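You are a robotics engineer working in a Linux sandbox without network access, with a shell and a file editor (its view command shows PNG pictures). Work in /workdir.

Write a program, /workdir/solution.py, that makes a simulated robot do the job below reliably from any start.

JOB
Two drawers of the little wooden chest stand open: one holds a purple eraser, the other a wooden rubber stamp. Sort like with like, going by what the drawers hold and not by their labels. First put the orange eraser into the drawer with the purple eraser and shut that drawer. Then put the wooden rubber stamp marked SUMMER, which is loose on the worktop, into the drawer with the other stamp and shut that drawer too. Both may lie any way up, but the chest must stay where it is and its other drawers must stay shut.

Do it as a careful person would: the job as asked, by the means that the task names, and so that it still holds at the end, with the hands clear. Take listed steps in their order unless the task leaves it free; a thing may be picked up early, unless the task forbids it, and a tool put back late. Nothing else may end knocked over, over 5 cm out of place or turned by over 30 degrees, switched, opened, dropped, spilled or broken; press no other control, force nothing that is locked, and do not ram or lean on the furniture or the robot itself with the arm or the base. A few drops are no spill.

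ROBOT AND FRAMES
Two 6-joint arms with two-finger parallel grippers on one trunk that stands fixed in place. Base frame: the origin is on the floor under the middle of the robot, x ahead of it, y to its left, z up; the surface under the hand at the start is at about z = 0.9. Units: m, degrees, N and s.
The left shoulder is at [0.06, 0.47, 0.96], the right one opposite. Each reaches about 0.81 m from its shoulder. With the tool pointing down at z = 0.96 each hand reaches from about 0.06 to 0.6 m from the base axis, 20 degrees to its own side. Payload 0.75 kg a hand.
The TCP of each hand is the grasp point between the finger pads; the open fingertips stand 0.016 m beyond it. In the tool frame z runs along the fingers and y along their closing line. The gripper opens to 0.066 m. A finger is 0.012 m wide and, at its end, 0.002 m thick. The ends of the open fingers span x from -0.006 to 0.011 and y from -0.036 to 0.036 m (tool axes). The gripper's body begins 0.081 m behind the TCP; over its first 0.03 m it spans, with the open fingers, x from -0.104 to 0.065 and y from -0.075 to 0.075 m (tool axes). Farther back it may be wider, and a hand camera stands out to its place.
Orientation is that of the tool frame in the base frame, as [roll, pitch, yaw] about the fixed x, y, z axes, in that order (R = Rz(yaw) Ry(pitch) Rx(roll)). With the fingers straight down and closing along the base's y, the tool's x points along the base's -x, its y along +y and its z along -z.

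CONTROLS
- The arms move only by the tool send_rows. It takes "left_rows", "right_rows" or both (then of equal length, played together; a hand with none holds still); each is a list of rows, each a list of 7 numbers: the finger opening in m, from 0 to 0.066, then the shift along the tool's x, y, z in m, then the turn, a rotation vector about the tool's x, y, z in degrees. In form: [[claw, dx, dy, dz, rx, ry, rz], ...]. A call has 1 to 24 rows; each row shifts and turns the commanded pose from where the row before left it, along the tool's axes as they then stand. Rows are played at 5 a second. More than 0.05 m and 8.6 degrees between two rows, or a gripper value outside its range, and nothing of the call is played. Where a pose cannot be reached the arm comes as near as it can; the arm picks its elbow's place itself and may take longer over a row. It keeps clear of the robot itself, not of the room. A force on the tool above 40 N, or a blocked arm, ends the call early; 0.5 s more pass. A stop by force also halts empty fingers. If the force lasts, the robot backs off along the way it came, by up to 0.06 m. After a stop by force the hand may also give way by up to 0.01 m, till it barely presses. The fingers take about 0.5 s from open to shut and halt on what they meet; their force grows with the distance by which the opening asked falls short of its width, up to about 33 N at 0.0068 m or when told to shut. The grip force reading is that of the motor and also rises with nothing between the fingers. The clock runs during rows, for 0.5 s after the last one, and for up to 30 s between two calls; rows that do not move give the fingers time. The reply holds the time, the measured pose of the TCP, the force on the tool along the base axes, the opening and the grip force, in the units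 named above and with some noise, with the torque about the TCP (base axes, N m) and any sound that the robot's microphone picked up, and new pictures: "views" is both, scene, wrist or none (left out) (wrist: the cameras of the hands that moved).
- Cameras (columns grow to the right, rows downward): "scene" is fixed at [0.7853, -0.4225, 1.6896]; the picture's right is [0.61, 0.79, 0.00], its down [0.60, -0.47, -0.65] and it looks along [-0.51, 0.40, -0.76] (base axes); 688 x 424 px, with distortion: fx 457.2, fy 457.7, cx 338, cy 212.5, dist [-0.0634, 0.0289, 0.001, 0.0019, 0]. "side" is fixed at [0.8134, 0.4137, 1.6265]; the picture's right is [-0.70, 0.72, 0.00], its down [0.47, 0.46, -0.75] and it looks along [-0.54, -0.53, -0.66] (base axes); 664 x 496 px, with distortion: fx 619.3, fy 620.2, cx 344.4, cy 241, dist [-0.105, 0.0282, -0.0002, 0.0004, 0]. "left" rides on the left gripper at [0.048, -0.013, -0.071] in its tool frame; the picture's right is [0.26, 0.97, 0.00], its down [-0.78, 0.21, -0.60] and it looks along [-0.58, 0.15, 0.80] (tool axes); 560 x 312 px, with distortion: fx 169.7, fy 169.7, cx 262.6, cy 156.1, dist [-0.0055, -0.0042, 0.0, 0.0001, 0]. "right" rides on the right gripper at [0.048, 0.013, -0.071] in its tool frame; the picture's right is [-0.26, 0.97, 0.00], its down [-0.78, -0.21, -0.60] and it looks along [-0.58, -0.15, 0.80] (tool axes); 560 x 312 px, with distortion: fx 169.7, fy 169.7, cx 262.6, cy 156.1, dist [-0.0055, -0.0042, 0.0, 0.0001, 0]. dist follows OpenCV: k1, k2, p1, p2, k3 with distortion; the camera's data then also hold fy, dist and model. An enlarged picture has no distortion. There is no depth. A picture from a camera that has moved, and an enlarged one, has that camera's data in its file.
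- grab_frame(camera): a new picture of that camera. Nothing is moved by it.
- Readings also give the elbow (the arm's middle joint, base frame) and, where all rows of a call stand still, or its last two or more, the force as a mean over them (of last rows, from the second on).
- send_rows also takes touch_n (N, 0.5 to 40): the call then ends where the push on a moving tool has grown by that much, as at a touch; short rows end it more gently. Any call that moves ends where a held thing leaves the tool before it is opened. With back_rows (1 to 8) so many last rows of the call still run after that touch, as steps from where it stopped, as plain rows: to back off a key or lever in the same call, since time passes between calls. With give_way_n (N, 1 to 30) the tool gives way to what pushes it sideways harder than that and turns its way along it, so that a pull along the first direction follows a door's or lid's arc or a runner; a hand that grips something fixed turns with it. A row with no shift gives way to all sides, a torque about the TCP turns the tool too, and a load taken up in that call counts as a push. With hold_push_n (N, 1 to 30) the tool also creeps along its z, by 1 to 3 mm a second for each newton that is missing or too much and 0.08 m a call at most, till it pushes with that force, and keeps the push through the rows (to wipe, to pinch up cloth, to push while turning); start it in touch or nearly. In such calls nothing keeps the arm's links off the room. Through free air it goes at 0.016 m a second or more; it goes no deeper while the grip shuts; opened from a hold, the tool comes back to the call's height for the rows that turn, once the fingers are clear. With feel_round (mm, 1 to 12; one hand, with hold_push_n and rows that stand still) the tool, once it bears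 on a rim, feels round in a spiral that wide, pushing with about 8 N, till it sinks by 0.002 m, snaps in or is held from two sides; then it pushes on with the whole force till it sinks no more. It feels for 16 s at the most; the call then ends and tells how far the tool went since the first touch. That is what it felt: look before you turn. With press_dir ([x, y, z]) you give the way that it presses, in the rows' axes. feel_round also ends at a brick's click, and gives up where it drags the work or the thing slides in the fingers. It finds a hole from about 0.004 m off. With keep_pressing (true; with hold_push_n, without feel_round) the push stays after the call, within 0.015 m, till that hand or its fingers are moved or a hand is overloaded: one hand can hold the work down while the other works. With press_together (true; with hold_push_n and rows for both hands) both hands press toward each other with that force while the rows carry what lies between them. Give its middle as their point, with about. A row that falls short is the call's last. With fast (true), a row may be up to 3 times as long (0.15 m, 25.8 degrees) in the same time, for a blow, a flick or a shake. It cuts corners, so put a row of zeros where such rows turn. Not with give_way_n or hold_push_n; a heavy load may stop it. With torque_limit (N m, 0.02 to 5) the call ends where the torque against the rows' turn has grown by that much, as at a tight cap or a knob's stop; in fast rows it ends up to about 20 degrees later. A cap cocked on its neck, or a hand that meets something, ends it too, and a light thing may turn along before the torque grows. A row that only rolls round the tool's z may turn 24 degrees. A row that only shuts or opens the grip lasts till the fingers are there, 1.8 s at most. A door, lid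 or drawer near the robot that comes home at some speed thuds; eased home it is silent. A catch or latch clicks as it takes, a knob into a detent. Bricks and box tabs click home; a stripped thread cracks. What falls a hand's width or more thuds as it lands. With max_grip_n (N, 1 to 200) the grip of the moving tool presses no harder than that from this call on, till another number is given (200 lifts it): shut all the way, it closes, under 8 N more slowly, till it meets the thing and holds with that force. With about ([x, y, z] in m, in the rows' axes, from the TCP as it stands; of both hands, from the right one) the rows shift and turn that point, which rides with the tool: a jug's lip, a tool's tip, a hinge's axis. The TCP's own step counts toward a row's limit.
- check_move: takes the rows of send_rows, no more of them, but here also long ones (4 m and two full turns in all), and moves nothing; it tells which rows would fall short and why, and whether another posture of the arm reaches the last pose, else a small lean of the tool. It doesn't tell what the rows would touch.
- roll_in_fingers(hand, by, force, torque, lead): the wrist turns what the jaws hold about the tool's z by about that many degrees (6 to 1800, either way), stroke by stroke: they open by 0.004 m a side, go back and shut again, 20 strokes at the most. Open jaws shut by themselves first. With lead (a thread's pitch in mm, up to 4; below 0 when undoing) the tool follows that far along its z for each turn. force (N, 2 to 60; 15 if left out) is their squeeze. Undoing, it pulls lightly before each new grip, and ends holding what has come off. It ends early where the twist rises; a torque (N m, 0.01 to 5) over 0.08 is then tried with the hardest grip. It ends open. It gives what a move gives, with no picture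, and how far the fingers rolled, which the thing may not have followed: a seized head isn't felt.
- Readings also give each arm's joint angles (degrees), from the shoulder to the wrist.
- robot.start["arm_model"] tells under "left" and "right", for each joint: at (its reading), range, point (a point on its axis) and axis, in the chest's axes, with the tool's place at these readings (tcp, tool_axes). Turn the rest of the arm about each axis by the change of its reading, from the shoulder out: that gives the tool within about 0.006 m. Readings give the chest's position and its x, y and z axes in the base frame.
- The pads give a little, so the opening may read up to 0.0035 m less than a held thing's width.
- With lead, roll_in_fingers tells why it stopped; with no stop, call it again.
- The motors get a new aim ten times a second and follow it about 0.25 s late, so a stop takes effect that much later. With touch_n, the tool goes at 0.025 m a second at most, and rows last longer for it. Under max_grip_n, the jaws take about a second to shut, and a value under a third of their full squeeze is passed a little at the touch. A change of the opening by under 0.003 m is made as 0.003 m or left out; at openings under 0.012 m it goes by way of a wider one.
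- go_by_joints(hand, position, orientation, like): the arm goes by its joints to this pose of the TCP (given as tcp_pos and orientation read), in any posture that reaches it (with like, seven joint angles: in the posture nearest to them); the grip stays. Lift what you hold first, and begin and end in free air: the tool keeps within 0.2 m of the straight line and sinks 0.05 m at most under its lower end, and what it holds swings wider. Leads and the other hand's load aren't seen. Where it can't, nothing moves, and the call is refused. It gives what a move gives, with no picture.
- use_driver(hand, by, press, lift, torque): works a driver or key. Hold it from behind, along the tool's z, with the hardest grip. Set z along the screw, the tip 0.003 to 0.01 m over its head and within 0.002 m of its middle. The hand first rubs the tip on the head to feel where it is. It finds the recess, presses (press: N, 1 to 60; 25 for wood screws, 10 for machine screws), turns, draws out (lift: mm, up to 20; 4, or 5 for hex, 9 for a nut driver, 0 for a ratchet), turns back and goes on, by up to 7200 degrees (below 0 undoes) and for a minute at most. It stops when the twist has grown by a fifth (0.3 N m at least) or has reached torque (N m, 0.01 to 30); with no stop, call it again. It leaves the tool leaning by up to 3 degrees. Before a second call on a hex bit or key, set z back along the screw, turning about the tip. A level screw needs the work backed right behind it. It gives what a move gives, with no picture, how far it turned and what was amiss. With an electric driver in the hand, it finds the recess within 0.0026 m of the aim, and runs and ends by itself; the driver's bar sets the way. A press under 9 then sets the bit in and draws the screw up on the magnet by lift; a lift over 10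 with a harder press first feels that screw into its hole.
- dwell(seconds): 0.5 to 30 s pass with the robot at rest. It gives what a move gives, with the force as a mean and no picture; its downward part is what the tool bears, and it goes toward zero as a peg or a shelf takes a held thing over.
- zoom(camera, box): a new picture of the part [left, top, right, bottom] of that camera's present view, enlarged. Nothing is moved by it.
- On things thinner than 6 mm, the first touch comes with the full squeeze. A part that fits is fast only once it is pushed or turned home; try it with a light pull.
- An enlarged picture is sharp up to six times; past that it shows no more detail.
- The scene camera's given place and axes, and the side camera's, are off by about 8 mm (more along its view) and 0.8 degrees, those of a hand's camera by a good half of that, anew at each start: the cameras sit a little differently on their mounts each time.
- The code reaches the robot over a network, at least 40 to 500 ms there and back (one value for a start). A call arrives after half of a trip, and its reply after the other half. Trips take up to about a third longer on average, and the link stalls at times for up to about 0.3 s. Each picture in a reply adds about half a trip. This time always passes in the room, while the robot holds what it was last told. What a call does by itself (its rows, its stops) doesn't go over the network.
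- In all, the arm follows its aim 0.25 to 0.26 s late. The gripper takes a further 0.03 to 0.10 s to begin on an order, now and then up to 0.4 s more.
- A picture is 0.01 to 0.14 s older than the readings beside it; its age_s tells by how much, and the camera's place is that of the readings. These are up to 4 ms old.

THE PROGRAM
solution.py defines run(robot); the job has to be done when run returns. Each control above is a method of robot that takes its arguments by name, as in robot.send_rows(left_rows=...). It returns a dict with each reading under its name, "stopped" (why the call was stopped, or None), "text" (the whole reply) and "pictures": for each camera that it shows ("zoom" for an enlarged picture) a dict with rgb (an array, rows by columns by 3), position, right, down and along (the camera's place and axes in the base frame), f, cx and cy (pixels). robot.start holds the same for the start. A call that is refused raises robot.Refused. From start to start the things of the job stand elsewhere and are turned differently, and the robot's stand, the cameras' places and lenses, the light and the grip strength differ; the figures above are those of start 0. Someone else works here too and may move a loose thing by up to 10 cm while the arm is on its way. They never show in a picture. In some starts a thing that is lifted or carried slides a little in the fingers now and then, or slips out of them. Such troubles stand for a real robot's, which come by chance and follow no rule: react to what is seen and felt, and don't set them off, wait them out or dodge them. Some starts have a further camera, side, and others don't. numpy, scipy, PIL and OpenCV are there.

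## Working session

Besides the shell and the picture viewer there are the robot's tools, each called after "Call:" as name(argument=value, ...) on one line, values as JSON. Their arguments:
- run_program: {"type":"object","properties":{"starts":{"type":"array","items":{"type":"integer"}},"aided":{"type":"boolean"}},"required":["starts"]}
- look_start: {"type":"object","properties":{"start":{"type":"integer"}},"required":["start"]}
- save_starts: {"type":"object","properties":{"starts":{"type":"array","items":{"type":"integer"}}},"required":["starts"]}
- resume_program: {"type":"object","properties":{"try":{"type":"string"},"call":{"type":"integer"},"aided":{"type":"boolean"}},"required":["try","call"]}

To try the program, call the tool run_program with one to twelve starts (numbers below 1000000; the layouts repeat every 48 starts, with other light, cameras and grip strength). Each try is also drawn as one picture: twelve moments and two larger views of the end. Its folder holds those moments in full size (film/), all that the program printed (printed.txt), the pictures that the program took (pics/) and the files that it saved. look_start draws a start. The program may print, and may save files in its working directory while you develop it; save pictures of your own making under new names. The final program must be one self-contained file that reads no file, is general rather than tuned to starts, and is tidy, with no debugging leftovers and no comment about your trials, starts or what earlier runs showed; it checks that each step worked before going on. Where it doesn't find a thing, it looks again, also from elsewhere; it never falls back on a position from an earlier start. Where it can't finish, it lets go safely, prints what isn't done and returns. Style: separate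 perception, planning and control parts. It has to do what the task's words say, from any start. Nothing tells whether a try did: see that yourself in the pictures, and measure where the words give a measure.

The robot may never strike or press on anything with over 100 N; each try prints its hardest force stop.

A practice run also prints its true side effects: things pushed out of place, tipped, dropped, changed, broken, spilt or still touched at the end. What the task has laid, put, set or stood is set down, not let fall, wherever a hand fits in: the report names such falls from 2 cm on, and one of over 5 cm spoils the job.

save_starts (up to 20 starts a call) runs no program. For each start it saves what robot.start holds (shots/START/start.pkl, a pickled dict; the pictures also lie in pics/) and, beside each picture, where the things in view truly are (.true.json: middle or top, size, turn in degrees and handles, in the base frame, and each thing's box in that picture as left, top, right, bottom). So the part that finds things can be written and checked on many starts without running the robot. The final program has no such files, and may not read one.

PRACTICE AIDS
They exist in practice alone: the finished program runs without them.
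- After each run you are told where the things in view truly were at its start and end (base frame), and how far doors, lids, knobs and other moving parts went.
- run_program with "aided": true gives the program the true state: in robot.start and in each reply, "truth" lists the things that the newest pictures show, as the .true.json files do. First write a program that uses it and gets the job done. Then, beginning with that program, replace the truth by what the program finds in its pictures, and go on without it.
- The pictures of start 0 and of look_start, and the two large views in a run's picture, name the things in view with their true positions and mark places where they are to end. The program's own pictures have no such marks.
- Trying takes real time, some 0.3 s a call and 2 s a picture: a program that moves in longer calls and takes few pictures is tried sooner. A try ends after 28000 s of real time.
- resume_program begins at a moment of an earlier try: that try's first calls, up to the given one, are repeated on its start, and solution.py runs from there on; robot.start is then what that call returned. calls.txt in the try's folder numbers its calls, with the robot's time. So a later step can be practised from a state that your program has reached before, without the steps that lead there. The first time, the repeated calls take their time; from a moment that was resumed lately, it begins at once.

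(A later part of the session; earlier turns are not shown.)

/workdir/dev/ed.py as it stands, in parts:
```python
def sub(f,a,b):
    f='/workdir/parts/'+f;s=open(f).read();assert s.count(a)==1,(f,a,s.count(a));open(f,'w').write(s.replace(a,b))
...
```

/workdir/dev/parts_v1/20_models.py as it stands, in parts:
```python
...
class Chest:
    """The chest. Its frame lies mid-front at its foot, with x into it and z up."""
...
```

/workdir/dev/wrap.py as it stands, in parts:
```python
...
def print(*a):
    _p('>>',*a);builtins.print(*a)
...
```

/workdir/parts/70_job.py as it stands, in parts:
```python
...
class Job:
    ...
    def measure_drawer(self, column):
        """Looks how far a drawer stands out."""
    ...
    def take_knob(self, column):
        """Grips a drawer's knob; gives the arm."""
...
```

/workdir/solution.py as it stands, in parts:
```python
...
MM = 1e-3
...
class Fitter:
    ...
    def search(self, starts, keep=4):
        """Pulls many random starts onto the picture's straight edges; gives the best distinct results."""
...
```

Call:
run_program(starts=[481,486,491,500,506,512,518,525])

```text
start 481: the program ran to its end; ended at 482 s after 234 calls; force stops 0; side effects: none; picture: runs/033_start481/film.png
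truly, at the start (base frame, m): eraser middle [0.448, -0.165, 0.906], turned -20.0 degrees; inside of the tags drawer top [0.521, -0.129, 0.958], turned -90.0 degrees; tags drawer middle [0.518, -0.129, 0.97], slid to 0.075 (shut 0.0, open 0.075); summer stamp middle [0.406, 0.243, 0.913], turned 16.0 degrees; inside of the gems drawer top [0.521, -0.05, 0.958], turned -90.0 degrees; gems drawer middle [0.518, -0.05, 0.97], slid to 0.075 (shut 0.0, open 0.075); eraser middle [0.54, -0.128, 0.964], turned -90.0 degrees; school stamp middle [0.54, -0.05, 0.971], turned -90.0 degrees; foam square middle [0.533, 0.306, 0.901], turned -90.0 degrees; foam square middle [0.533, 0.293, 0.901], turned -90.0 degrees; foam square middle [0.545, 0.306, 0.901], turned -90.0 degrees; foam square middle [0.533, 0.281, 0.901], turned -90.0 degrees; foam square middle [0.545, 0.293, 0.901], turned -90.0 degrees; foam square middle [0.558, 0.306, 0.901], turned -90.0 degrees; foam square middle [0.533, 0.268, 0.901], turned -90.0 degrees; foam square middle [0.545, 0.281, 0.901], turned -90.0 degrees
truly, at the end (base frame, m): eraser middle [0.577, -0.131, 0.964], turned -123.0 degrees; inside of the tags drawer top [0.597, -0.13, 0.958], turned -90.0 degrees; tags drawer middle [0.594, -0.13, 0.97], slid to 0.0001 (shut 0.0, open 0.075); summer stamp middle [0.58, -0.051, 0.971], turned 94.0 degrees; inside of the gems drawer top [0.596, -0.051, 0.958], turned -90.0 degrees; gems drawer middle [0.594, -0.051, 0.97], slid to 0.0002 (shut 0.0, open 0.075); foam square middle [0.533, 0.306, 0.901], turned -90.0 degrees; foam square middle [0.533, 0.293, 0.901], turned -90.0 degrees; foam square middle [0.545, 0.306, 0.901], turned -90.0 degrees; foam square middle [0.533, 0.281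, 0.901], turned -90.0 degrees; foam square middle [0.545, 0.293, 0.901], turned -90.0 degrees; foam square middle [0.533, 0.268, 0.901], turned -90.0 degrees; foam square middle [0.558, 0.306, 0.901], turned -90.0 degrees; foam square middle [0.545, 0.281, 0.901], turned -90.0 degrees; foam square middle [0.558, 0.293, 0.901], turned -90.0 degrees; foam square middle [0.545, 0.268, 0.901], turned -90.0 degrees
truly, parts that move: tags drawer slides from 0 (shut) to 75 (open) mm: 75 at the start, -0 to 75 on the way, 0.1 at the end; gems drawer slides from 0 (shut) to 75 (open) mm: 75 at the start, -0 to 75 on the way, 0.2 at the end; buttons drawer slides from 0 (shut) to 75 (open) mm: 0 at the start, 0 to 0 on the way, 0 at the end; studs drawer slides from 0 (shut) to 75 (open) mm: 0 at the start, 0 to 0 on the way, 0 at the end; top middle drawer unit drawer slides from 0 (shut) to 475 (open) mm: 0 at the start, 0 to 0 on the way, 0 at the end; scraps drawer slides from 0 (shut) to 75 (open) mm: 0 at the start, 0 to 0 on the way, 0 at the end; second middle drawer unit drawer slides from 0 (shut) to 475 (open) mm: 0 at the start, 0 to 0 on the way, 0 at the end; spares drawer slides from 0 (shut) to 75 (open) mm: 0 at the start, 0 to 0 on the way, 0 at the end
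Done: put the orange eraser with the purple eraser
Done: shut the purple eraser's drawer
Done: put the SUMMER stamp with the other stamp
Done: shut the other stamp's drawer

start 486: the program ran to its end; ended at 631 s after 270 calls; force stops 0; side effects: none; picture: runs/033_start486/film.png
truly, at the start (base frame, m): eraser middle [0.405, -0.201, 0.906], turned 151.0 degrees; inside of the tags drawer top [0.521, -0.129, 0.958], turned -90.0 degrees; tags drawer middle [0.518, -0.129, 0.97], slid to 0.075 (shut 0.0, open 0.075); summer stamp middle [0.518, 0.125, 0.913], turned -26.0 degrees; inside of the gems drawer top [0.521, -0.05, 0.958], turned -90.0 degrees; gems drawer middle [0.518, -0.05, 0.97], slid to 0.075 (shut 0.0, open 0.075); eraser middle [0.54, -0.128, 0.964], turned -90.0 degrees; school stamp middle [0.54, -0.05, 0.971], turned -90.0 degrees; foam square middle [0.533, 0.306, 0.901], turned -90.0 degrees; foam square middle [0.533, 0.293, 0.901], turned -90.0 degrees; foam square middle [0.545, 0.306, 0.901], turned -90.0 degrees; foam square middle [0.533, 0.281, 0.901], turned -90.0 degrees; foam square middle [0.545, 0.293, 0.901], turned -90.0 degrees; foam square middle [0.558, 0.306, 0.901], turned -90.0 degrees; foam square middle [0.533, 0.268, 0.901], turned -90.0 degrees; foam square middle [0.545, 0.281, 0.901], turned -90.0 degrees
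truly, at the end (base frame, m): eraser middle [0.581, -0.126, 0.97], turned -136.0 degrees; inside of the tags drawer top [0.599, -0.128, 0.958], turned -90.0 degrees; tags drawer middle [0.596, -0.128, 0.97], slid to 0.0 (shut 0.0, open 0.075); summer stamp middle [0.579, -0.047, 0.971], turned 102.0 degrees; inside of the gems drawer top [0.598, -0.049, 0.958], turned -90.0 degrees; gems drawer middle [0.596, -0.049, 0.97], slid to 0.0 (shut 0.0, open 0.075); foam square middle [0.533, 0.306, 0.901], turned -90.0 degrees; foam square middle [0.533, 0.293, 0.901], turned -90.0 degrees; foam square middle [0.545, 0.306, 0.901], turned -90.0 degrees; foam square middle [0.533, 0.281, 0.901], turned -90.0 degrees; foam square middle [0.545, 0.293, 0.901], turned -90.0 degrees; foam square middle [0.533, 0.268, 0.901], turned -90.0 degrees; foam square middle [0.558, 0.306, 0.901], turned -90.0 degrees; foam square middle [0.545, 0.281, 0.901], turned -90.0 degrees; foam square middle [0.558, 0.293, 0.901], turned -90.0 degrees; foam square middle [0.545, 0.268, 0.901], turned -90.0 degrees
truly, parts that move: tags drawer slides from 0 (shut) to 75 (open) mm: 75 at the start, -0 to 75 on the way, 0 at the end; gems drawer slides from 0 (shut) to 75 (open) mm: 75 at the start, -0 to 75 on the way, 0 at the end; buttons drawer slides from 0 (shut) to 75 (open) mm: 0 at the start, 0 to 0 on the way, 0 at the end; spares drawer slides from 0 (shut) to 75 (open) mm: 0 at the start, 0 to 0 on the way, 0 at the end; studs drawer slides from 0 (shut) to 75 (open) mm: 0 at the start, 0 to 0 on the way, 0 at the end; top middle drawer unit drawer slides from 0 (shut) to 475 (open) mm: 0 at the start, 0 to 0 on the way, 0 at the end; scraps drawer slides from 0 (shut) to 75 (open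) mm: 0 at the start, 0 to 0 on the way, 0 at the end; second middle drawer unit drawer slides from 0 (shut) to 475 (open) mm: 0 at the start, 0 to 0 on the way, 0 at the end
Done: put the orange eraser with the purple eraser
Done: shut the purple eraser's drawer
Trying again: the right arm stopped in row 6 (right hand): the held thing left the tool.
Trying again: the SUMMER stamp isn't where it was.
Done: put the SUMMER stamp with the other stamp
Done: shut the other stamp's drawer

start 491: the program ran to its end; ended at 341 s after 179 calls; force stops 0; side effects: none; picture: runs/033_start491/film.png
truly, at the start (base frame, m): eraser middle [0.355, -0.09, 0.906], turned 140.0 degrees; inside of the tags drawer top [0.521, -0.029, 0.958], turned -90.0 degrees; tags drawer middle [0.518, -0.029, 0.97], slid to 0.075 (shut 0.0, open 0.075); summer stamp middle [0.373, 0.226, 0.913], turned 43.0 degrees; inside of the gems drawer top [0.521, 0.05, 0.958], turned -90.0 degrees; gems drawer middle [0.518, 0.05, 0.97], slid to 0.075 (shut 0.0, open 0.075); school stamp middle [0.54, 0.05, 0.971], turned -90.0 degrees; eraser middle [0.54, -0.028, 0.964], turned -90.0 degrees; buttons drawer middle [0.593, 0.129, 0.97], slid to 0.0 (shut 0.0, open 0.075); trim chest middle [0.6, 0.05, 0.952], turned -90.0 degrees; studs drawer middle [0.593, 0.129, 0.92], slid to 0.0 (shut 0.0, open 0.075); top right drawer unit drawer middle [0.477, -0.5, 0.779], slid to 0.0 (shut 0.0, open 0.475); foam square middle [0.558, 0.307, 0.901], turned -90.0 degrees; scraps drawer middle [0.593, -0.029, 0.92], slid to 0.0 (shut 0.0, open 0.075); foam square middle [0.545, 0.331, 0.901], turned -90.0 degrees; foam square middle [0.57, 0.294, 0.901], turned -90.0 degrees
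truly, at the end (base frame, m): eraser middle [0.582, -0.025, 0.97], turned 43.0 degrees; tags drawer middle [0.597, -0.029, 0.97], slid to 0.0 (shut 0.0, open 0.075); summer stamp middle [0.579, 0.049, 0.971], turned -91.0 degrees; gems drawer middle [0.596, 0.05, 0.97], slid to 0.0 (shut 0.0, open 0.075); foam square middle [0.533, 0.406, 0.901], turned -90.0 degrees; foam square middle [0.533, 0.393, 0.901], turned -90.0 degrees; foam square middle [0.533, 0.381, 0.901], turned -90.0 degrees; foam square middle [0.533, 0.369, 0.901], turned -90.0 degrees; foam square middle [0.545, 0.406, 0.901], turned -90.0 degrees; foam square middle [0.545, 0.393, 0.901], turned -90.0 degrees; foam square middle [0.545, 0.381, 0.901], turned -90.0 degrees; foam square middle [0.545, 0.369, 0.901], turned -90.0 degrees; foam square middle [0.558, 0.406, 0.901], turned -90.0 degrees; foam square middle [0.545, 0.356, 0.901], turned -90.0 degrees; foam square middle [0.558, 0.393, 0.901], turned -90.0 degrees; foam square middle [0.558, 0.381, 0.901], turned -90.0 degrees
truly, parts that move: tags drawer slides from 0 (shut) to 75 (open) mm: 75 at the start, -0 to 75 on the way, 0 at the end; gems drawer slides from 0 (shut) to 75 (open) mm: 75 at the start, -0 to 75 on the way, 0 at the end; buttons drawer slides from 0 (shut) to 75 (open) mm: 0 at the start, 0 to 0 on the way, 0 at the end; studs drawer slides from 0 (shut) to 75 (open) mm: 0 at the start, 0 to 0 on the way, 0 at the end; top right drawer unit drawer slides from 0 (shut) to 475 (open) mm: 0 at the start, 0 to 0 on the way, 0 at the end; scraps drawer slides from 0 (shut) to 75 (open) mm: 0 at the start, 0 to 0 on the way, 0 at the end; top middle drawer unit drawer slides from 0 (shut) to 475 (open) mm: 0 at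 the start, 0 to 0 on the way, 0 at the end; spares drawer slides from 0 (shut) to 75 (open) mm: 0 at the start, 0 to 0 on the way, 0 at the end
Trying again: the right arm stopped in row 4 (right hand): the held thing left the tool.
Done: put the orange eraser with the purple eraser
Done: shut the purple eraser's drawer
Done: put the SUMMER stamp with the other stamp
Done: shut the other stamp's drawer

start 500: the program ran to its end; ended at 282 s after 172 calls; force stops 0; side effects: none; picture: runs/033_start500/film.png
truly, at the start (base frame, m): eraser middle [0.384, -0.195, 0.906], turned 45.0 degrees; inside of the tags drawer top [0.521, -0.029, 0.958], turned -90.0 degrees; tags drawer middle [0.518, -0.029, 0.97], slid to 0.075 (shut 0.0, open 0.075); summer stamp middle [0.461, 0.244, 0.913], turned -74.0 degrees; gems drawer middle [0.518, 0.05, 0.97], slid to 0.075 (shut 0.0, open 0.075); foam square middle [0.533, 0.406, 0.901], turned -90.0 degrees; foam square middle [0.533, 0.393, 0.901], turned -90.0 degrees; foam square middle [0.533, 0.381, 0.901], turned -90.0 degrees; foam square middle [0.545, 0.406, 0.901], turned -90.0 degrees; foam square middle [0.533, 0.369, 0.901], turned -90.0 degrees; foam square middle [0.545, 0.393, 0.901], turned -90.0 degrees; foam square middle [0.545, 0.381, 0.901], turned -90.0 degrees; foam square middle [0.545, 0.369, 0.901], turned -90.0 degrees; foam square middle [0.558, 0.406, 0.901], turned -90.0 degrees; foam square middle [0.558, 0.393, 0.901], turned -90.0 degrees; foam square middle [0.545, 0.356, 0.901], turned -90.0 degrees
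truly, at the end (base frame, m): eraser middle [0.583, -0.03, 0.964], turned 58.0 degrees; tags drawer middle [0.598, -0.028, 0.97], slid to 0.0004 (shut 0.0, open 0.075); summer stamp middle [0.583, 0.046, 0.971], turned -84.0 degrees; gems drawer middle [0.597, 0.05, 0.97], slid to -0.0 (shut 0.0, open 0.075); foam square middle [0.533, 0.406, 0.901], turned -90.0 degrees; foam square middle [0.533, 0.393, 0.901], turned -90.0 degrees; foam square middle [0.533, 0.381, 0.901], turned -90.0 degrees; foam square middle [0.533, 0.369, 0.901], turned -90.0 degrees; foam square middle [0.545, 0.406, 0.901], turned -90.0 degrees; foam square middle [0.545, 0.393, 0.901], turned -90.0 degrees; foam square middle [0.545, 0.381, 0.901], turned -90.0 degrees; foam square middle [0.545, 0.369, 0.901], turned -90.0 degrees; foam square middle [0.558, 0.406, 0.901], turned -90.0 degrees; foam square middle [0.558, 0.393, 0.901], turned -90.0 degrees; foam square middle [0.545, 0.356, 0.901], turned -90.0 degrees; foam square middle [0.558, 0.381, 0.901], turned -90.0 degrees
truly, parts that move: tags drawer slides from 0 (shut) to 75 (open) mm: 75 at the start, -0 to 75 on the way, 0.4 at the end; gems drawer slides from 0 (shut) to 75 (open) mm: 75 at the start, -0 to 75 on the way, -0 at the end; buttons drawer slides from 0 (shut) to 75 (open) mm: 0 at the start, 0 to 0 on the way, 0 at the end; spares drawer slides from 0 (shut) to 75 (open) mm: 0 at the start, 0 to 0 on the way, 0 at the end; studs drawer slides from 0 (shut) to 75 (open) mm: 0 at the start, 0 to 0 on the way, 0 at the end; scraps drawer slides from 0 (shut) to 75 (open) mm: 0 at the start, 0 to 0 on the way, 0 at the end
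Trying again: the orange eraser isn't where it was.
Done: put the orange eraser with the purple eraser
Done: shut the purple eraser's drawer
Done: put the SUMMER stamp with the other stamp
Done: shut the other stamp's drawer

start 506: the program ran to its end; ended at 370 s after 175 calls; force stops 0; side effects: none; picture: runs/033_start506/film.png
truly, at the start (base frame, m): eraser middle [0.42, -0.376, 0.906], turned -2.0 degrees; inside of the tags drawer top [0.521, -0.129, 0.958], turned -90.0 degrees; tags drawer middle [0.518, -0.129, 0.97], slid to 0.075 (shut 0.0, open 0.075); summer stamp middle [0.491, 0.175, 0.913], turned -33.0 degrees; inside of the gems drawer top [0.521, -0.05, 0.958], turned -90.0 degrees; gems drawer middle [0.518, -0.05, 0.97], slid to 0.075 (shut 0.0, open 0.075); eraser middle [0.54, -0.128, 0.964], turned -90.0 degrees; school stamp middle [0.54, -0.05, 0.971], turned -90.0 degrees; foam square middle [0.533, 0.306, 0.901], turned -90.0 degrees; trim chest middle [0.6, -0.05, 0.952], turned -90.0 degrees; foam square middle [0.533, 0.293, 0.901], turned -90.0 degrees; foam square middle [0.545, 0.306, 0.901], turned -90.0 degrees; foam square middle [0.533, 0.281, 0.901], turned -90.0 degrees; spares drawer middle [0.593, -0.05, 0.92], slid to 0.0 (shut 0.0, open 0.075); foam square middle [0.545, 0.293, 0.901], turned -90.0 degrees; foam square middle [0.558, 0.306, 0.901], turned -90.0 degrees
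truly, at the end (base frame, m): eraser middle [0.58, -0.126, 0.969], turned 51.0 degrees; inside of the tags drawer top [0.598, -0.128, 0.958], turned -90.0 degrees; tags drawer middle [0.596, -0.128, 0.97], slid to 0.0001 (shut 0.0, open 0.075); summer stamp middle [0.581, -0.048, 0.971], turned -86.0 degrees; inside of the gems drawer top [0.597, -0.05, 0.958], turned -90.0 degrees; gems drawer middle [0.595, -0.05, 0.97], slid to 0.0017 (shut 0.0, open 0.075); foam square middle [0.533, 0.306, 0.901], turned -90.0 degrees; foam square middle [0.533, 0.293, 0.901], turned -90.0 degrees; foam square middle [0.545, 0.306, 0.901], turned -90.0 degrees; foam square middle [0.533, 0.281, 0.901], turned -90.0 degrees; foam square middle [0.545, 0.293, 0.901], turned -90.0 degrees; foam square middle [0.533, 0.268, 0.901], turned -90.0 degrees; foam square middle [0.558, 0.306, 0.901], turned -90.0 degrees; foam square middle [0.545, 0.281, 0.901], turned -90.0 degrees; foam square middle [0.558, 0.293, 0.901], turned -90.0 degrees; foam square middle [0.545, 0.268, 0.901], turned -90.0 degrees
truly, parts that move: tags drawer slides from 0 (shut) to 75 (open) mm: 75 at the start, -0 to 75 on the way, 0.1 at the end; gems drawer slides from 0 (shut) to 75 (open) mm: 75 at the start, 1.6 to 75 on the way, 1.7 at the end; spares drawer slides from 0 (shut) to 75 (open) mm: 0 at the start, 0 to 0 on the way, 0 at the end; buttons drawer slides from 0 (shut) to 75 (open) mm: 0 at the start, 0 to 0 on the way, 0 at the end; studs drawer slides from 0 (shut) to 75 (open) mm: 0 at the start, 0 to 0 on the way, 0 at the end; scraps drawer slides from 0 (shut) to 75 (open) mm: 0 at the start, 0 to 0 on the way, 0 at the end
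Done: put the orange eraser with the purple eraser
Done: shut the purple eraser's drawer
Done: put the SUMMER stamp with the other stamp
Trying again: the drawer isn't shut.
Done: shut the other stamp's drawer

start 512: the program ran to its end; ended at 302 s after 164 calls; force stops 0; side effects: none; picture: runs/033_start512/film.png
truly, at the start (base frame, m): eraser middle [0.318, -0.031, 0.906], turned -38.0 degrees; inside of the tags drawer top [0.521, 0.071, 0.958], turned -90.0 degrees; tags drawer middle [0.518, 0.071, 0.97], slid to 0.075 (shut 0.0, open 0.075); summer stamp middle [0.47, 0.242, 0.913], turned 57.0 degrees; inside of the gems drawer top [0.521, 0.15, 0.958], turned -90.0 degrees; gems drawer middle [0.518, 0.15, 0.97], slid to 0.075 (shut 0.0, open 0.075); school stamp middle [0.54, 0.15, 0.971], turned -90.0 degrees; eraser middle [0.54, 0.072, 0.964], turned -90.0 degrees; buttons drawer middle [0.593, 0.229, 0.97], slid to 0.0 (shut 0.0, open 0.075); trim chest middle [0.6, 0.15, 0.952], turned -90.0 degrees; studs drawer middle [0.593, 0.229, 0.92], slid to 0.0 (shut 0.0, open 0.075); top right drawer unit drawer middle [0.477, -0.4, 0.779], slid to 0.0 (shut 0.0, open 0.475); foam square middle [0.558, 0.407, 0.901], turned -90.0 degrees; foam square middle [0.545, 0.431, 0.901], turned -90.0 degrees; foam square middle [0.57, 0.394, 0.901], turned -90.0 degrees; foam square middle [0.558, 0.419, 0.901], turned -90.0 degrees
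truly, at the end (base frame, m): eraser middle [0.578, 0.071, 0.964], turned -56.0 degrees; inside of the tags drawer top [0.599, 0.07, 0.958], turned -90.0 degrees; tags drawer middle [0.597, 0.07, 0.97], slid to 0.0 (shut 0.0, open 0.075); summer stamp middle [0.582, 0.151, 0.971], turned -87.0 degrees; inside of the gems drawer top [0.599, 0.149, 0.958], turned -90.0 degrees; gems drawer middle [0.596, 0.149, 0.97], slid to 0.0 (shut 0.0, open 0.075); foam square middle [0.533, 0.469, 0.901], turned -90.0 degrees; foam square middle [0.533, 0.481, 0.901], turned -90.0 degrees; foam square middle [0.545, 0.469, 0.901], turned -90.0 degrees; foam square middle [0.545, 0.456, 0.901], turned -90.0 degrees; foam square middle [0.545, 0.481, 0.901], turned -90.0 degrees; foam square middle [0.545, 0.444, 0.901], turned -90.0 degrees; foam square middle [0.545, 0.431, 0.901], turned -90.0 degrees; foam square middle [0.558, 0.469, 0.901], turned -90.0 degrees; foam square middle [0.558, 0.456, 0.901], turned -90.0 degrees; foam square middle [0.558, 0.481, 0.901], turned -90.0 degrees
truly, parts that move: tags drawer slides from 0 (shut) to 75 (open) mm: 75 at the start, -0 to 75 on the way, 0 at the end; gems drawer slides from 0 (shut) to 75 (open) mm: 75 at the start, -0 to 75 on the way, 0 at the end; buttons drawer slides from 0 (shut) to 75 (open) mm: 0 at the start, 0 to 0 on the way, 0 at the end; studs drawer slides from 0 (shut) to 75 (open) mm: 0 at the start, 0 to 0 on the way, 0 at the end; top right drawer unit drawer slides from 0 (shut) to 475 (open) mm: 0 at the start, 0 to 0 on the way, 0 at the end; scraps drawer slides from 0 (shut) to 75 (open) mm: 0 at the start, 0 to 0 on the way, 0 at the end; top middle drawer unit drawer slides from 0 (shut) to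 475 (open) mm: 0 at the start, 0 to 0 on the way, 0 at the end; spares drawer slides from 0 (shut) to 75 (open) mm: 0 at the start, 0 to 0 on the way, 0 at the end
Done: put the orange eraser with the purple eraser
Done: shut the purple eraser's drawer
Done: put the SUMMER stamp with the other stamp
Done: shut the other stamp's drawer

start 518: the program ran to its end; ended at 337 s after 201 calls; force stops 0; side effects: none; picture: runs/033_start518/film.png
truly, at the start (base frame, m): eraser middle [0.477, -0.214, 0.906], turned 94.0 degrees; inside of the tags drawer top [0.521, -0.129, 0.958], turned -90.0 degrees; tags drawer middle [0.518, -0.129, 0.97], slid to 0.075 (shut 0.0, open 0.075); summer stamp middle [0.405, 0.07, 0.913], turned -33.0 degrees; inside of the gems drawer top [0.521, -0.05, 0.958], turned -90.0 degrees; gems drawer middle [0.518, -0.05, 0.97], slid to 0.075 (shut 0.0, open 0.075); eraser middle [0.54, -0.128, 0.964], turned -90.0 degrees; school stamp middle [0.54, -0.05, 0.971], turned -90.0 degrees; foam square middle [0.533, 0.306, 0.901], turned -90.0 degrees; foam square middle [0.533, 0.293, 0.901], turned -90.0 degrees; foam square middle [0.545, 0.306, 0.901], turned -90.0 degrees; foam square middle [0.533, 0.281, 0.901], turned -90.0 degrees; trim chest middle [0.6, -0.05, 0.952], turned -90.0 degrees; foam square middle [0.545, 0.293, 0.901], turned -90.0 degrees; foam square middle [0.558, 0.306, 0.901], turned -90.0 degrees; foam square middle [0.533, 0.268, 0.901], turned -90.0 degrees
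truly, at the end (base frame, m): eraser middle [0.579, -0.13, 0.97], turned 0.0 degrees; tags drawer middle [0.592, -0.13, 0.97], slid to 0.0 (shut 0.0, open 0.075); summer stamp middle [0.575, -0.05, 0.971], turned -88.0 degrees; gems drawer middle [0.592, -0.051, 0.97], slid to 0.0001 (shut 0.0, open 0.075); foam square middle [0.533, 0.306, 0.901], turned -90.0 degrees; foam square middle [0.533, 0.293, 0.901], turned -90.0 degrees; foam square middle [0.545, 0.306, 0.901], turned -90.0 degrees; foam square middle [0.533, 0.281, 0.901], turned -90.0 degrees; foam square middle [0.545, 0.293, 0.901], turned -90.0 degrees; foam square middle [0.533, 0.268, 0.901], turned -90.0 degrees; foam square middle [0.558, 0.306, 0.901], turned -90.0 degrees; foam square middle [0.545, 0.281, 0.901], turned -90.0 degrees; foam square middle [0.558, 0.293, 0.901], turned -90.0 degrees; foam square middle [0.545, 0.268, 0.901], turned -90.0 degrees; foam square middle [0.57, 0.306, 0.901], turned -90.0 degrees; foam square middle [0.558, 0.281, 0.901], turned -90.0 degrees
truly, parts that move: tags drawer slides from 0 (shut) to 75 (open) mm: 75 at the start, -0 to 75 on the way, 0 at the end; gems drawer slides from 0 (shut) to 75 (open) mm: 75 at the start, -0 to 75 on the way, 0.1 at the end; spares drawer slides from 0 (shut) to 75 (open) mm: 0 at the start, 0 to 0 on the way, 0 at the end; buttons drawer slides from 0 (shut) to 75 (open) mm: 0 at the start, 0 to 0 on the way, 0 at the end; scraps drawer slides from 0 (shut) to 75 (open) mm: 0 at the start, 0 to 0 on the way, 0 at the end; studs drawer slides from 0 (shut) to 75 (open) mm: 0 at the start, 0 to 0 on the way, 0 at the end
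Done: put the orange eraser with the purple eraser
Done: shut the purple eraser's drawer
Trying again: the left arm stopped in row 9 (left hand): the held thing left the tool.
Done: put the SUMMER stamp with the other stamp
Done: shut the other stamp's drawer

start 525: the program ran to its end; ended at 417 s after 214 calls; force stops 0; side effects: none; picture: runs/033_start525/film.png
truly, at the start (base frame, m): eraser middle [0.469, -0.17, 0.906], turned -76.0 degrees; inside of the tags drawer top [0.521, -0.129, 0.958], turned -90.0 degrees; tags drawer middle [0.518, -0.129, 0.97], slid to 0.075 (shut 0.0, open 0.075); summer stamp middle [0.552, 0.114, 0.913], turned 162.0 degrees; inside of the gems drawer top [0.521, -0.05, 0.958], turned -90.0 degrees; gems drawer middle [0.518, -0.05, 0.97], slid to 0.075 (shut 0.0, open 0.075); eraser middle [0.54, -0.128, 0.964], turned -90.0 degrees; school stamp middle [0.54, -0.05, 0.971], turned -90.0 degrees; foam square middle [0.533, 0.306, 0.901], turned -90.0 degrees; foam square middle [0.533, 0.293, 0.901], turned -90.0 degrees; foam square middle [0.545, 0.306, 0.901], turned -90.0 degrees; foam square middle [0.533, 0.281, 0.901], turned -90.0 degrees; foam square middle [0.545, 0.293, 0.901], turned -90.0 degrees; foam square middle [0.558, 0.306, 0.901], turned -90.0 degrees; foam square middle [0.533, 0.268, 0.901], turned -90.0 degrees; foam square middle [0.545, 0.281, 0.901], turned -90.0 degrees
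truly, at the end (base frame, m): eraser middle [0.582, -0.123, 0.97], turned 43.0 degrees; tags drawer middle [0.596, -0.127, 0.97], slid to 0.0 (shut 0.0, open 0.075); summer stamp middle [0.581, -0.045, 0.971], turned 94.0 degrees; gems drawer middle [0.596, -0.049, 0.97], slid to -0.0 (shut 0.0, open 0.075); foam square middle [0.533, 0.306, 0.901], turned -90.0 degrees; foam square middle [0.533, 0.293, 0.901], turned -90.0 degrees; foam square middle [0.545, 0.306, 0.901], turned -90.0 degrees; foam square middle [0.533, 0.281, 0.901], turned -90.0 degrees; foam square middle [0.545, 0.293, 0.901], turned -90.0 degrees; foam square middle [0.533, 0.268, 0.901], turned -90.0 degrees; foam square middle [0.558, 0.306, 0.901], turned -90.0 degrees; foam square middle [0.545, 0.281, 0.901], turned -90.0 degrees; foam square middle [0.558, 0.293, 0.901], turned -90.0 degrees; foam square middle [0.545, 0.268, 0.901], turned -90.0 degrees; foam square middle [0.57, 0.306, 0.901], turned -90.0 degrees; foam square middle [0.558, 0.281, 0.901], turned -90.0 degrees
truly, parts that move: tags drawer slides from 0 (shut) to 75 (open) mm: 75 at the start, -0 to 75 on the way, 0 at the end; gems drawer slides from 0 (shut) to 75 (open) mm: 75 at the start, -0 to 75 on the way, -0 at the end; scraps drawer slides from 0 (shut) to 75 (open) mm: 0 at the start, 0 to 0 on the way, 0 at the end; spares drawer slides from 0 (shut) to 75 (open) mm: 0 at the start, 0 to 0 on the way, 0 at the end; buttons drawer slides from 0 (shut) to 75 (open) mm: 0 at the start, 0 to 0 on the way, 0 at the end; studs drawer slides from 0 (shut) to 75 (open) mm: 0 at the start, 0 to 0 on the way, 0 at the end; top middle drawer unit drawer slides from 0 (shut) to 475 (open) mm: 0 at the start, 0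 to 0 on the way, 0 at the end; second middle drawer unit drawer slides from 0 (shut) to 475 (open) mm: 0 at the start, 0 to 0 on the way, 0 at the end
Done: put the orange eraser with the purple eraser
Done: shut the purple eraser's drawer
Done: put the SUMMER stamp with the other stamp
Done: shut the other stamp's drawer
```

View /workdir/runs/033_start486/film.png

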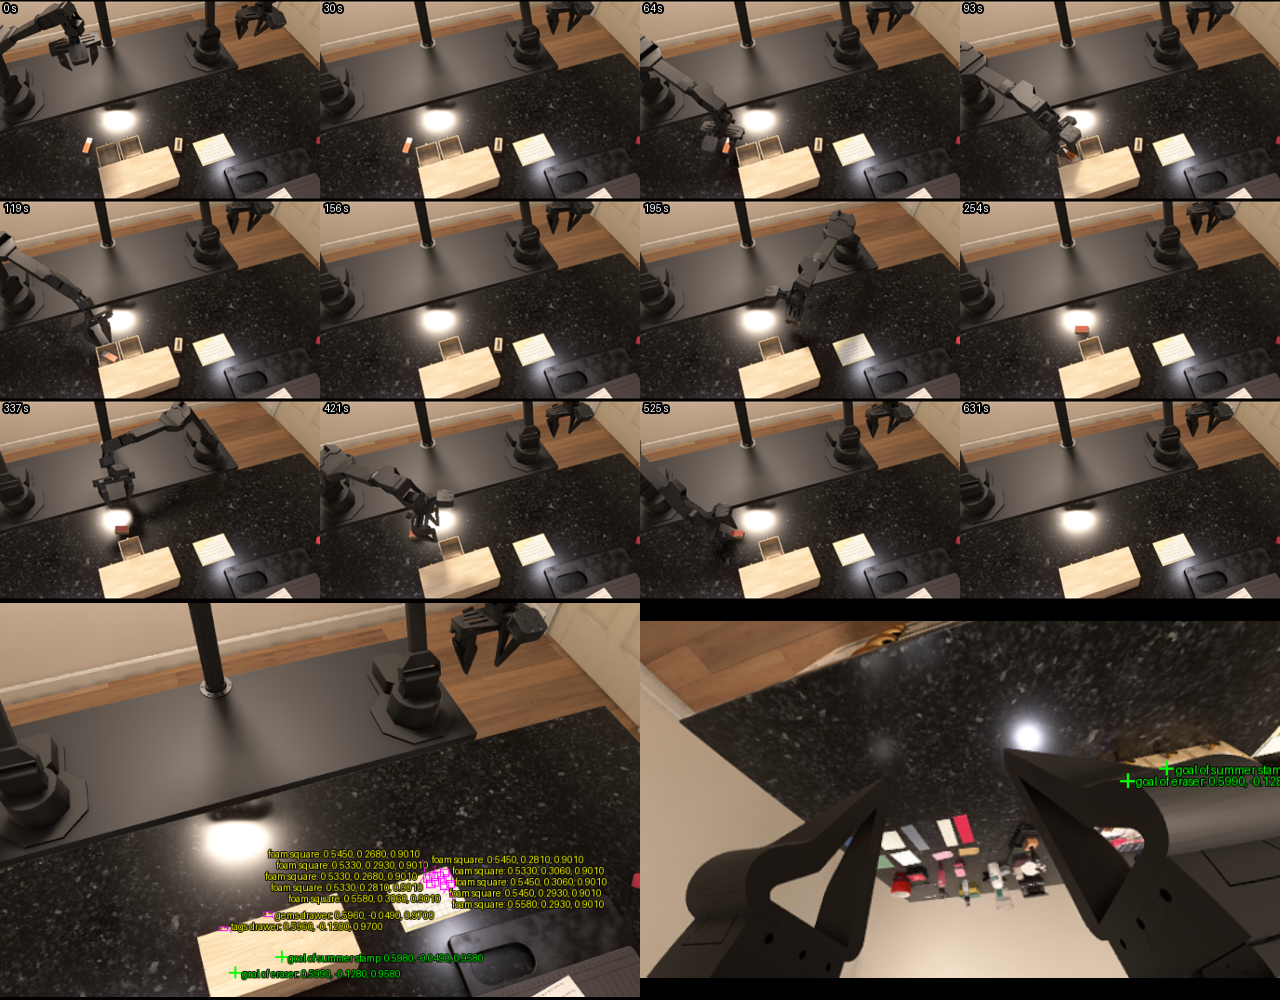

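```bash
cd /workdir; ls runs/033_start486 | head; for s in 486 491 518; do grep -n -i -B3 -A1 "left the tool" runs/033_start$s/calls.txt | cut -c1-200; done; head -3 runs/033_start486/calls.txt | cut -c1-200; grep -n "SHUT" parts/*.py
```

```text
calls.txt
film
film.png
pics
printed.txt
solution.py
1 0.9 s go_by_joints
2 4.0 s send_rows
3 4.2 s zoom
parts/20_models.py:70:    SHUT, KNOB_OPENING = 1.5 * MM, 34 * MM             # how far a shut drawer may stand out; the fingers round a knob
parts/70_job.py:574:        if self.measure_drawer(column) > Chest.SHUT:
parts/70_job.py:588:            if self.measure_drawer(column) > Chest.SHUT:
```

```bash
cd /workdir && python - <<'EOF'
exec(open('/workdir/dev/ed.py').read())
sub('20_models.py','''    SHUT, KNOB_OPENING = 1.5 * MM, 34 * MM             # how far''','''    SHUT, KNOB_OPENING = 1 * MM, 34 * MM               # how far''')
f='70_job.py'
sub(f,'''        if self.measure_drawer(column) > Chest.SHUT:
            arm = self.take_knob(column)''','''        allowed = Chest.SHUT * (1 if self.attempt < 3 else 2)
        if self.measure_drawer(column) > allowed:
            arm = self.take_knob(column)''')
sub(f,'''            if self.measure_drawer(column) > Chest.SHUT:
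                raise''','''            if self.measure_drawer(column) > allowed:
                raise''')
EOF
dev/build.sh; awk 'length>120' solution.py; cp solution.py dev/final_v3.py; python - <<'EOF'
import glob,re,collections
c=collections.Counter(int(re.search(r'start(\d+)',d).group(1))%48 for d in glob.glob('/workdir/runs/0[23]*_start*') if int(d.split('/')[-1][:3])>=24)
print(sorted(set(range(48))-set(c)))
EOF
```

```text
[5, 8, 10, 12, 13, 21, 23, 24, 25, 27, 30, 31, 33, 34, 37, 39, 40, 42, 44, 46, 47]
```

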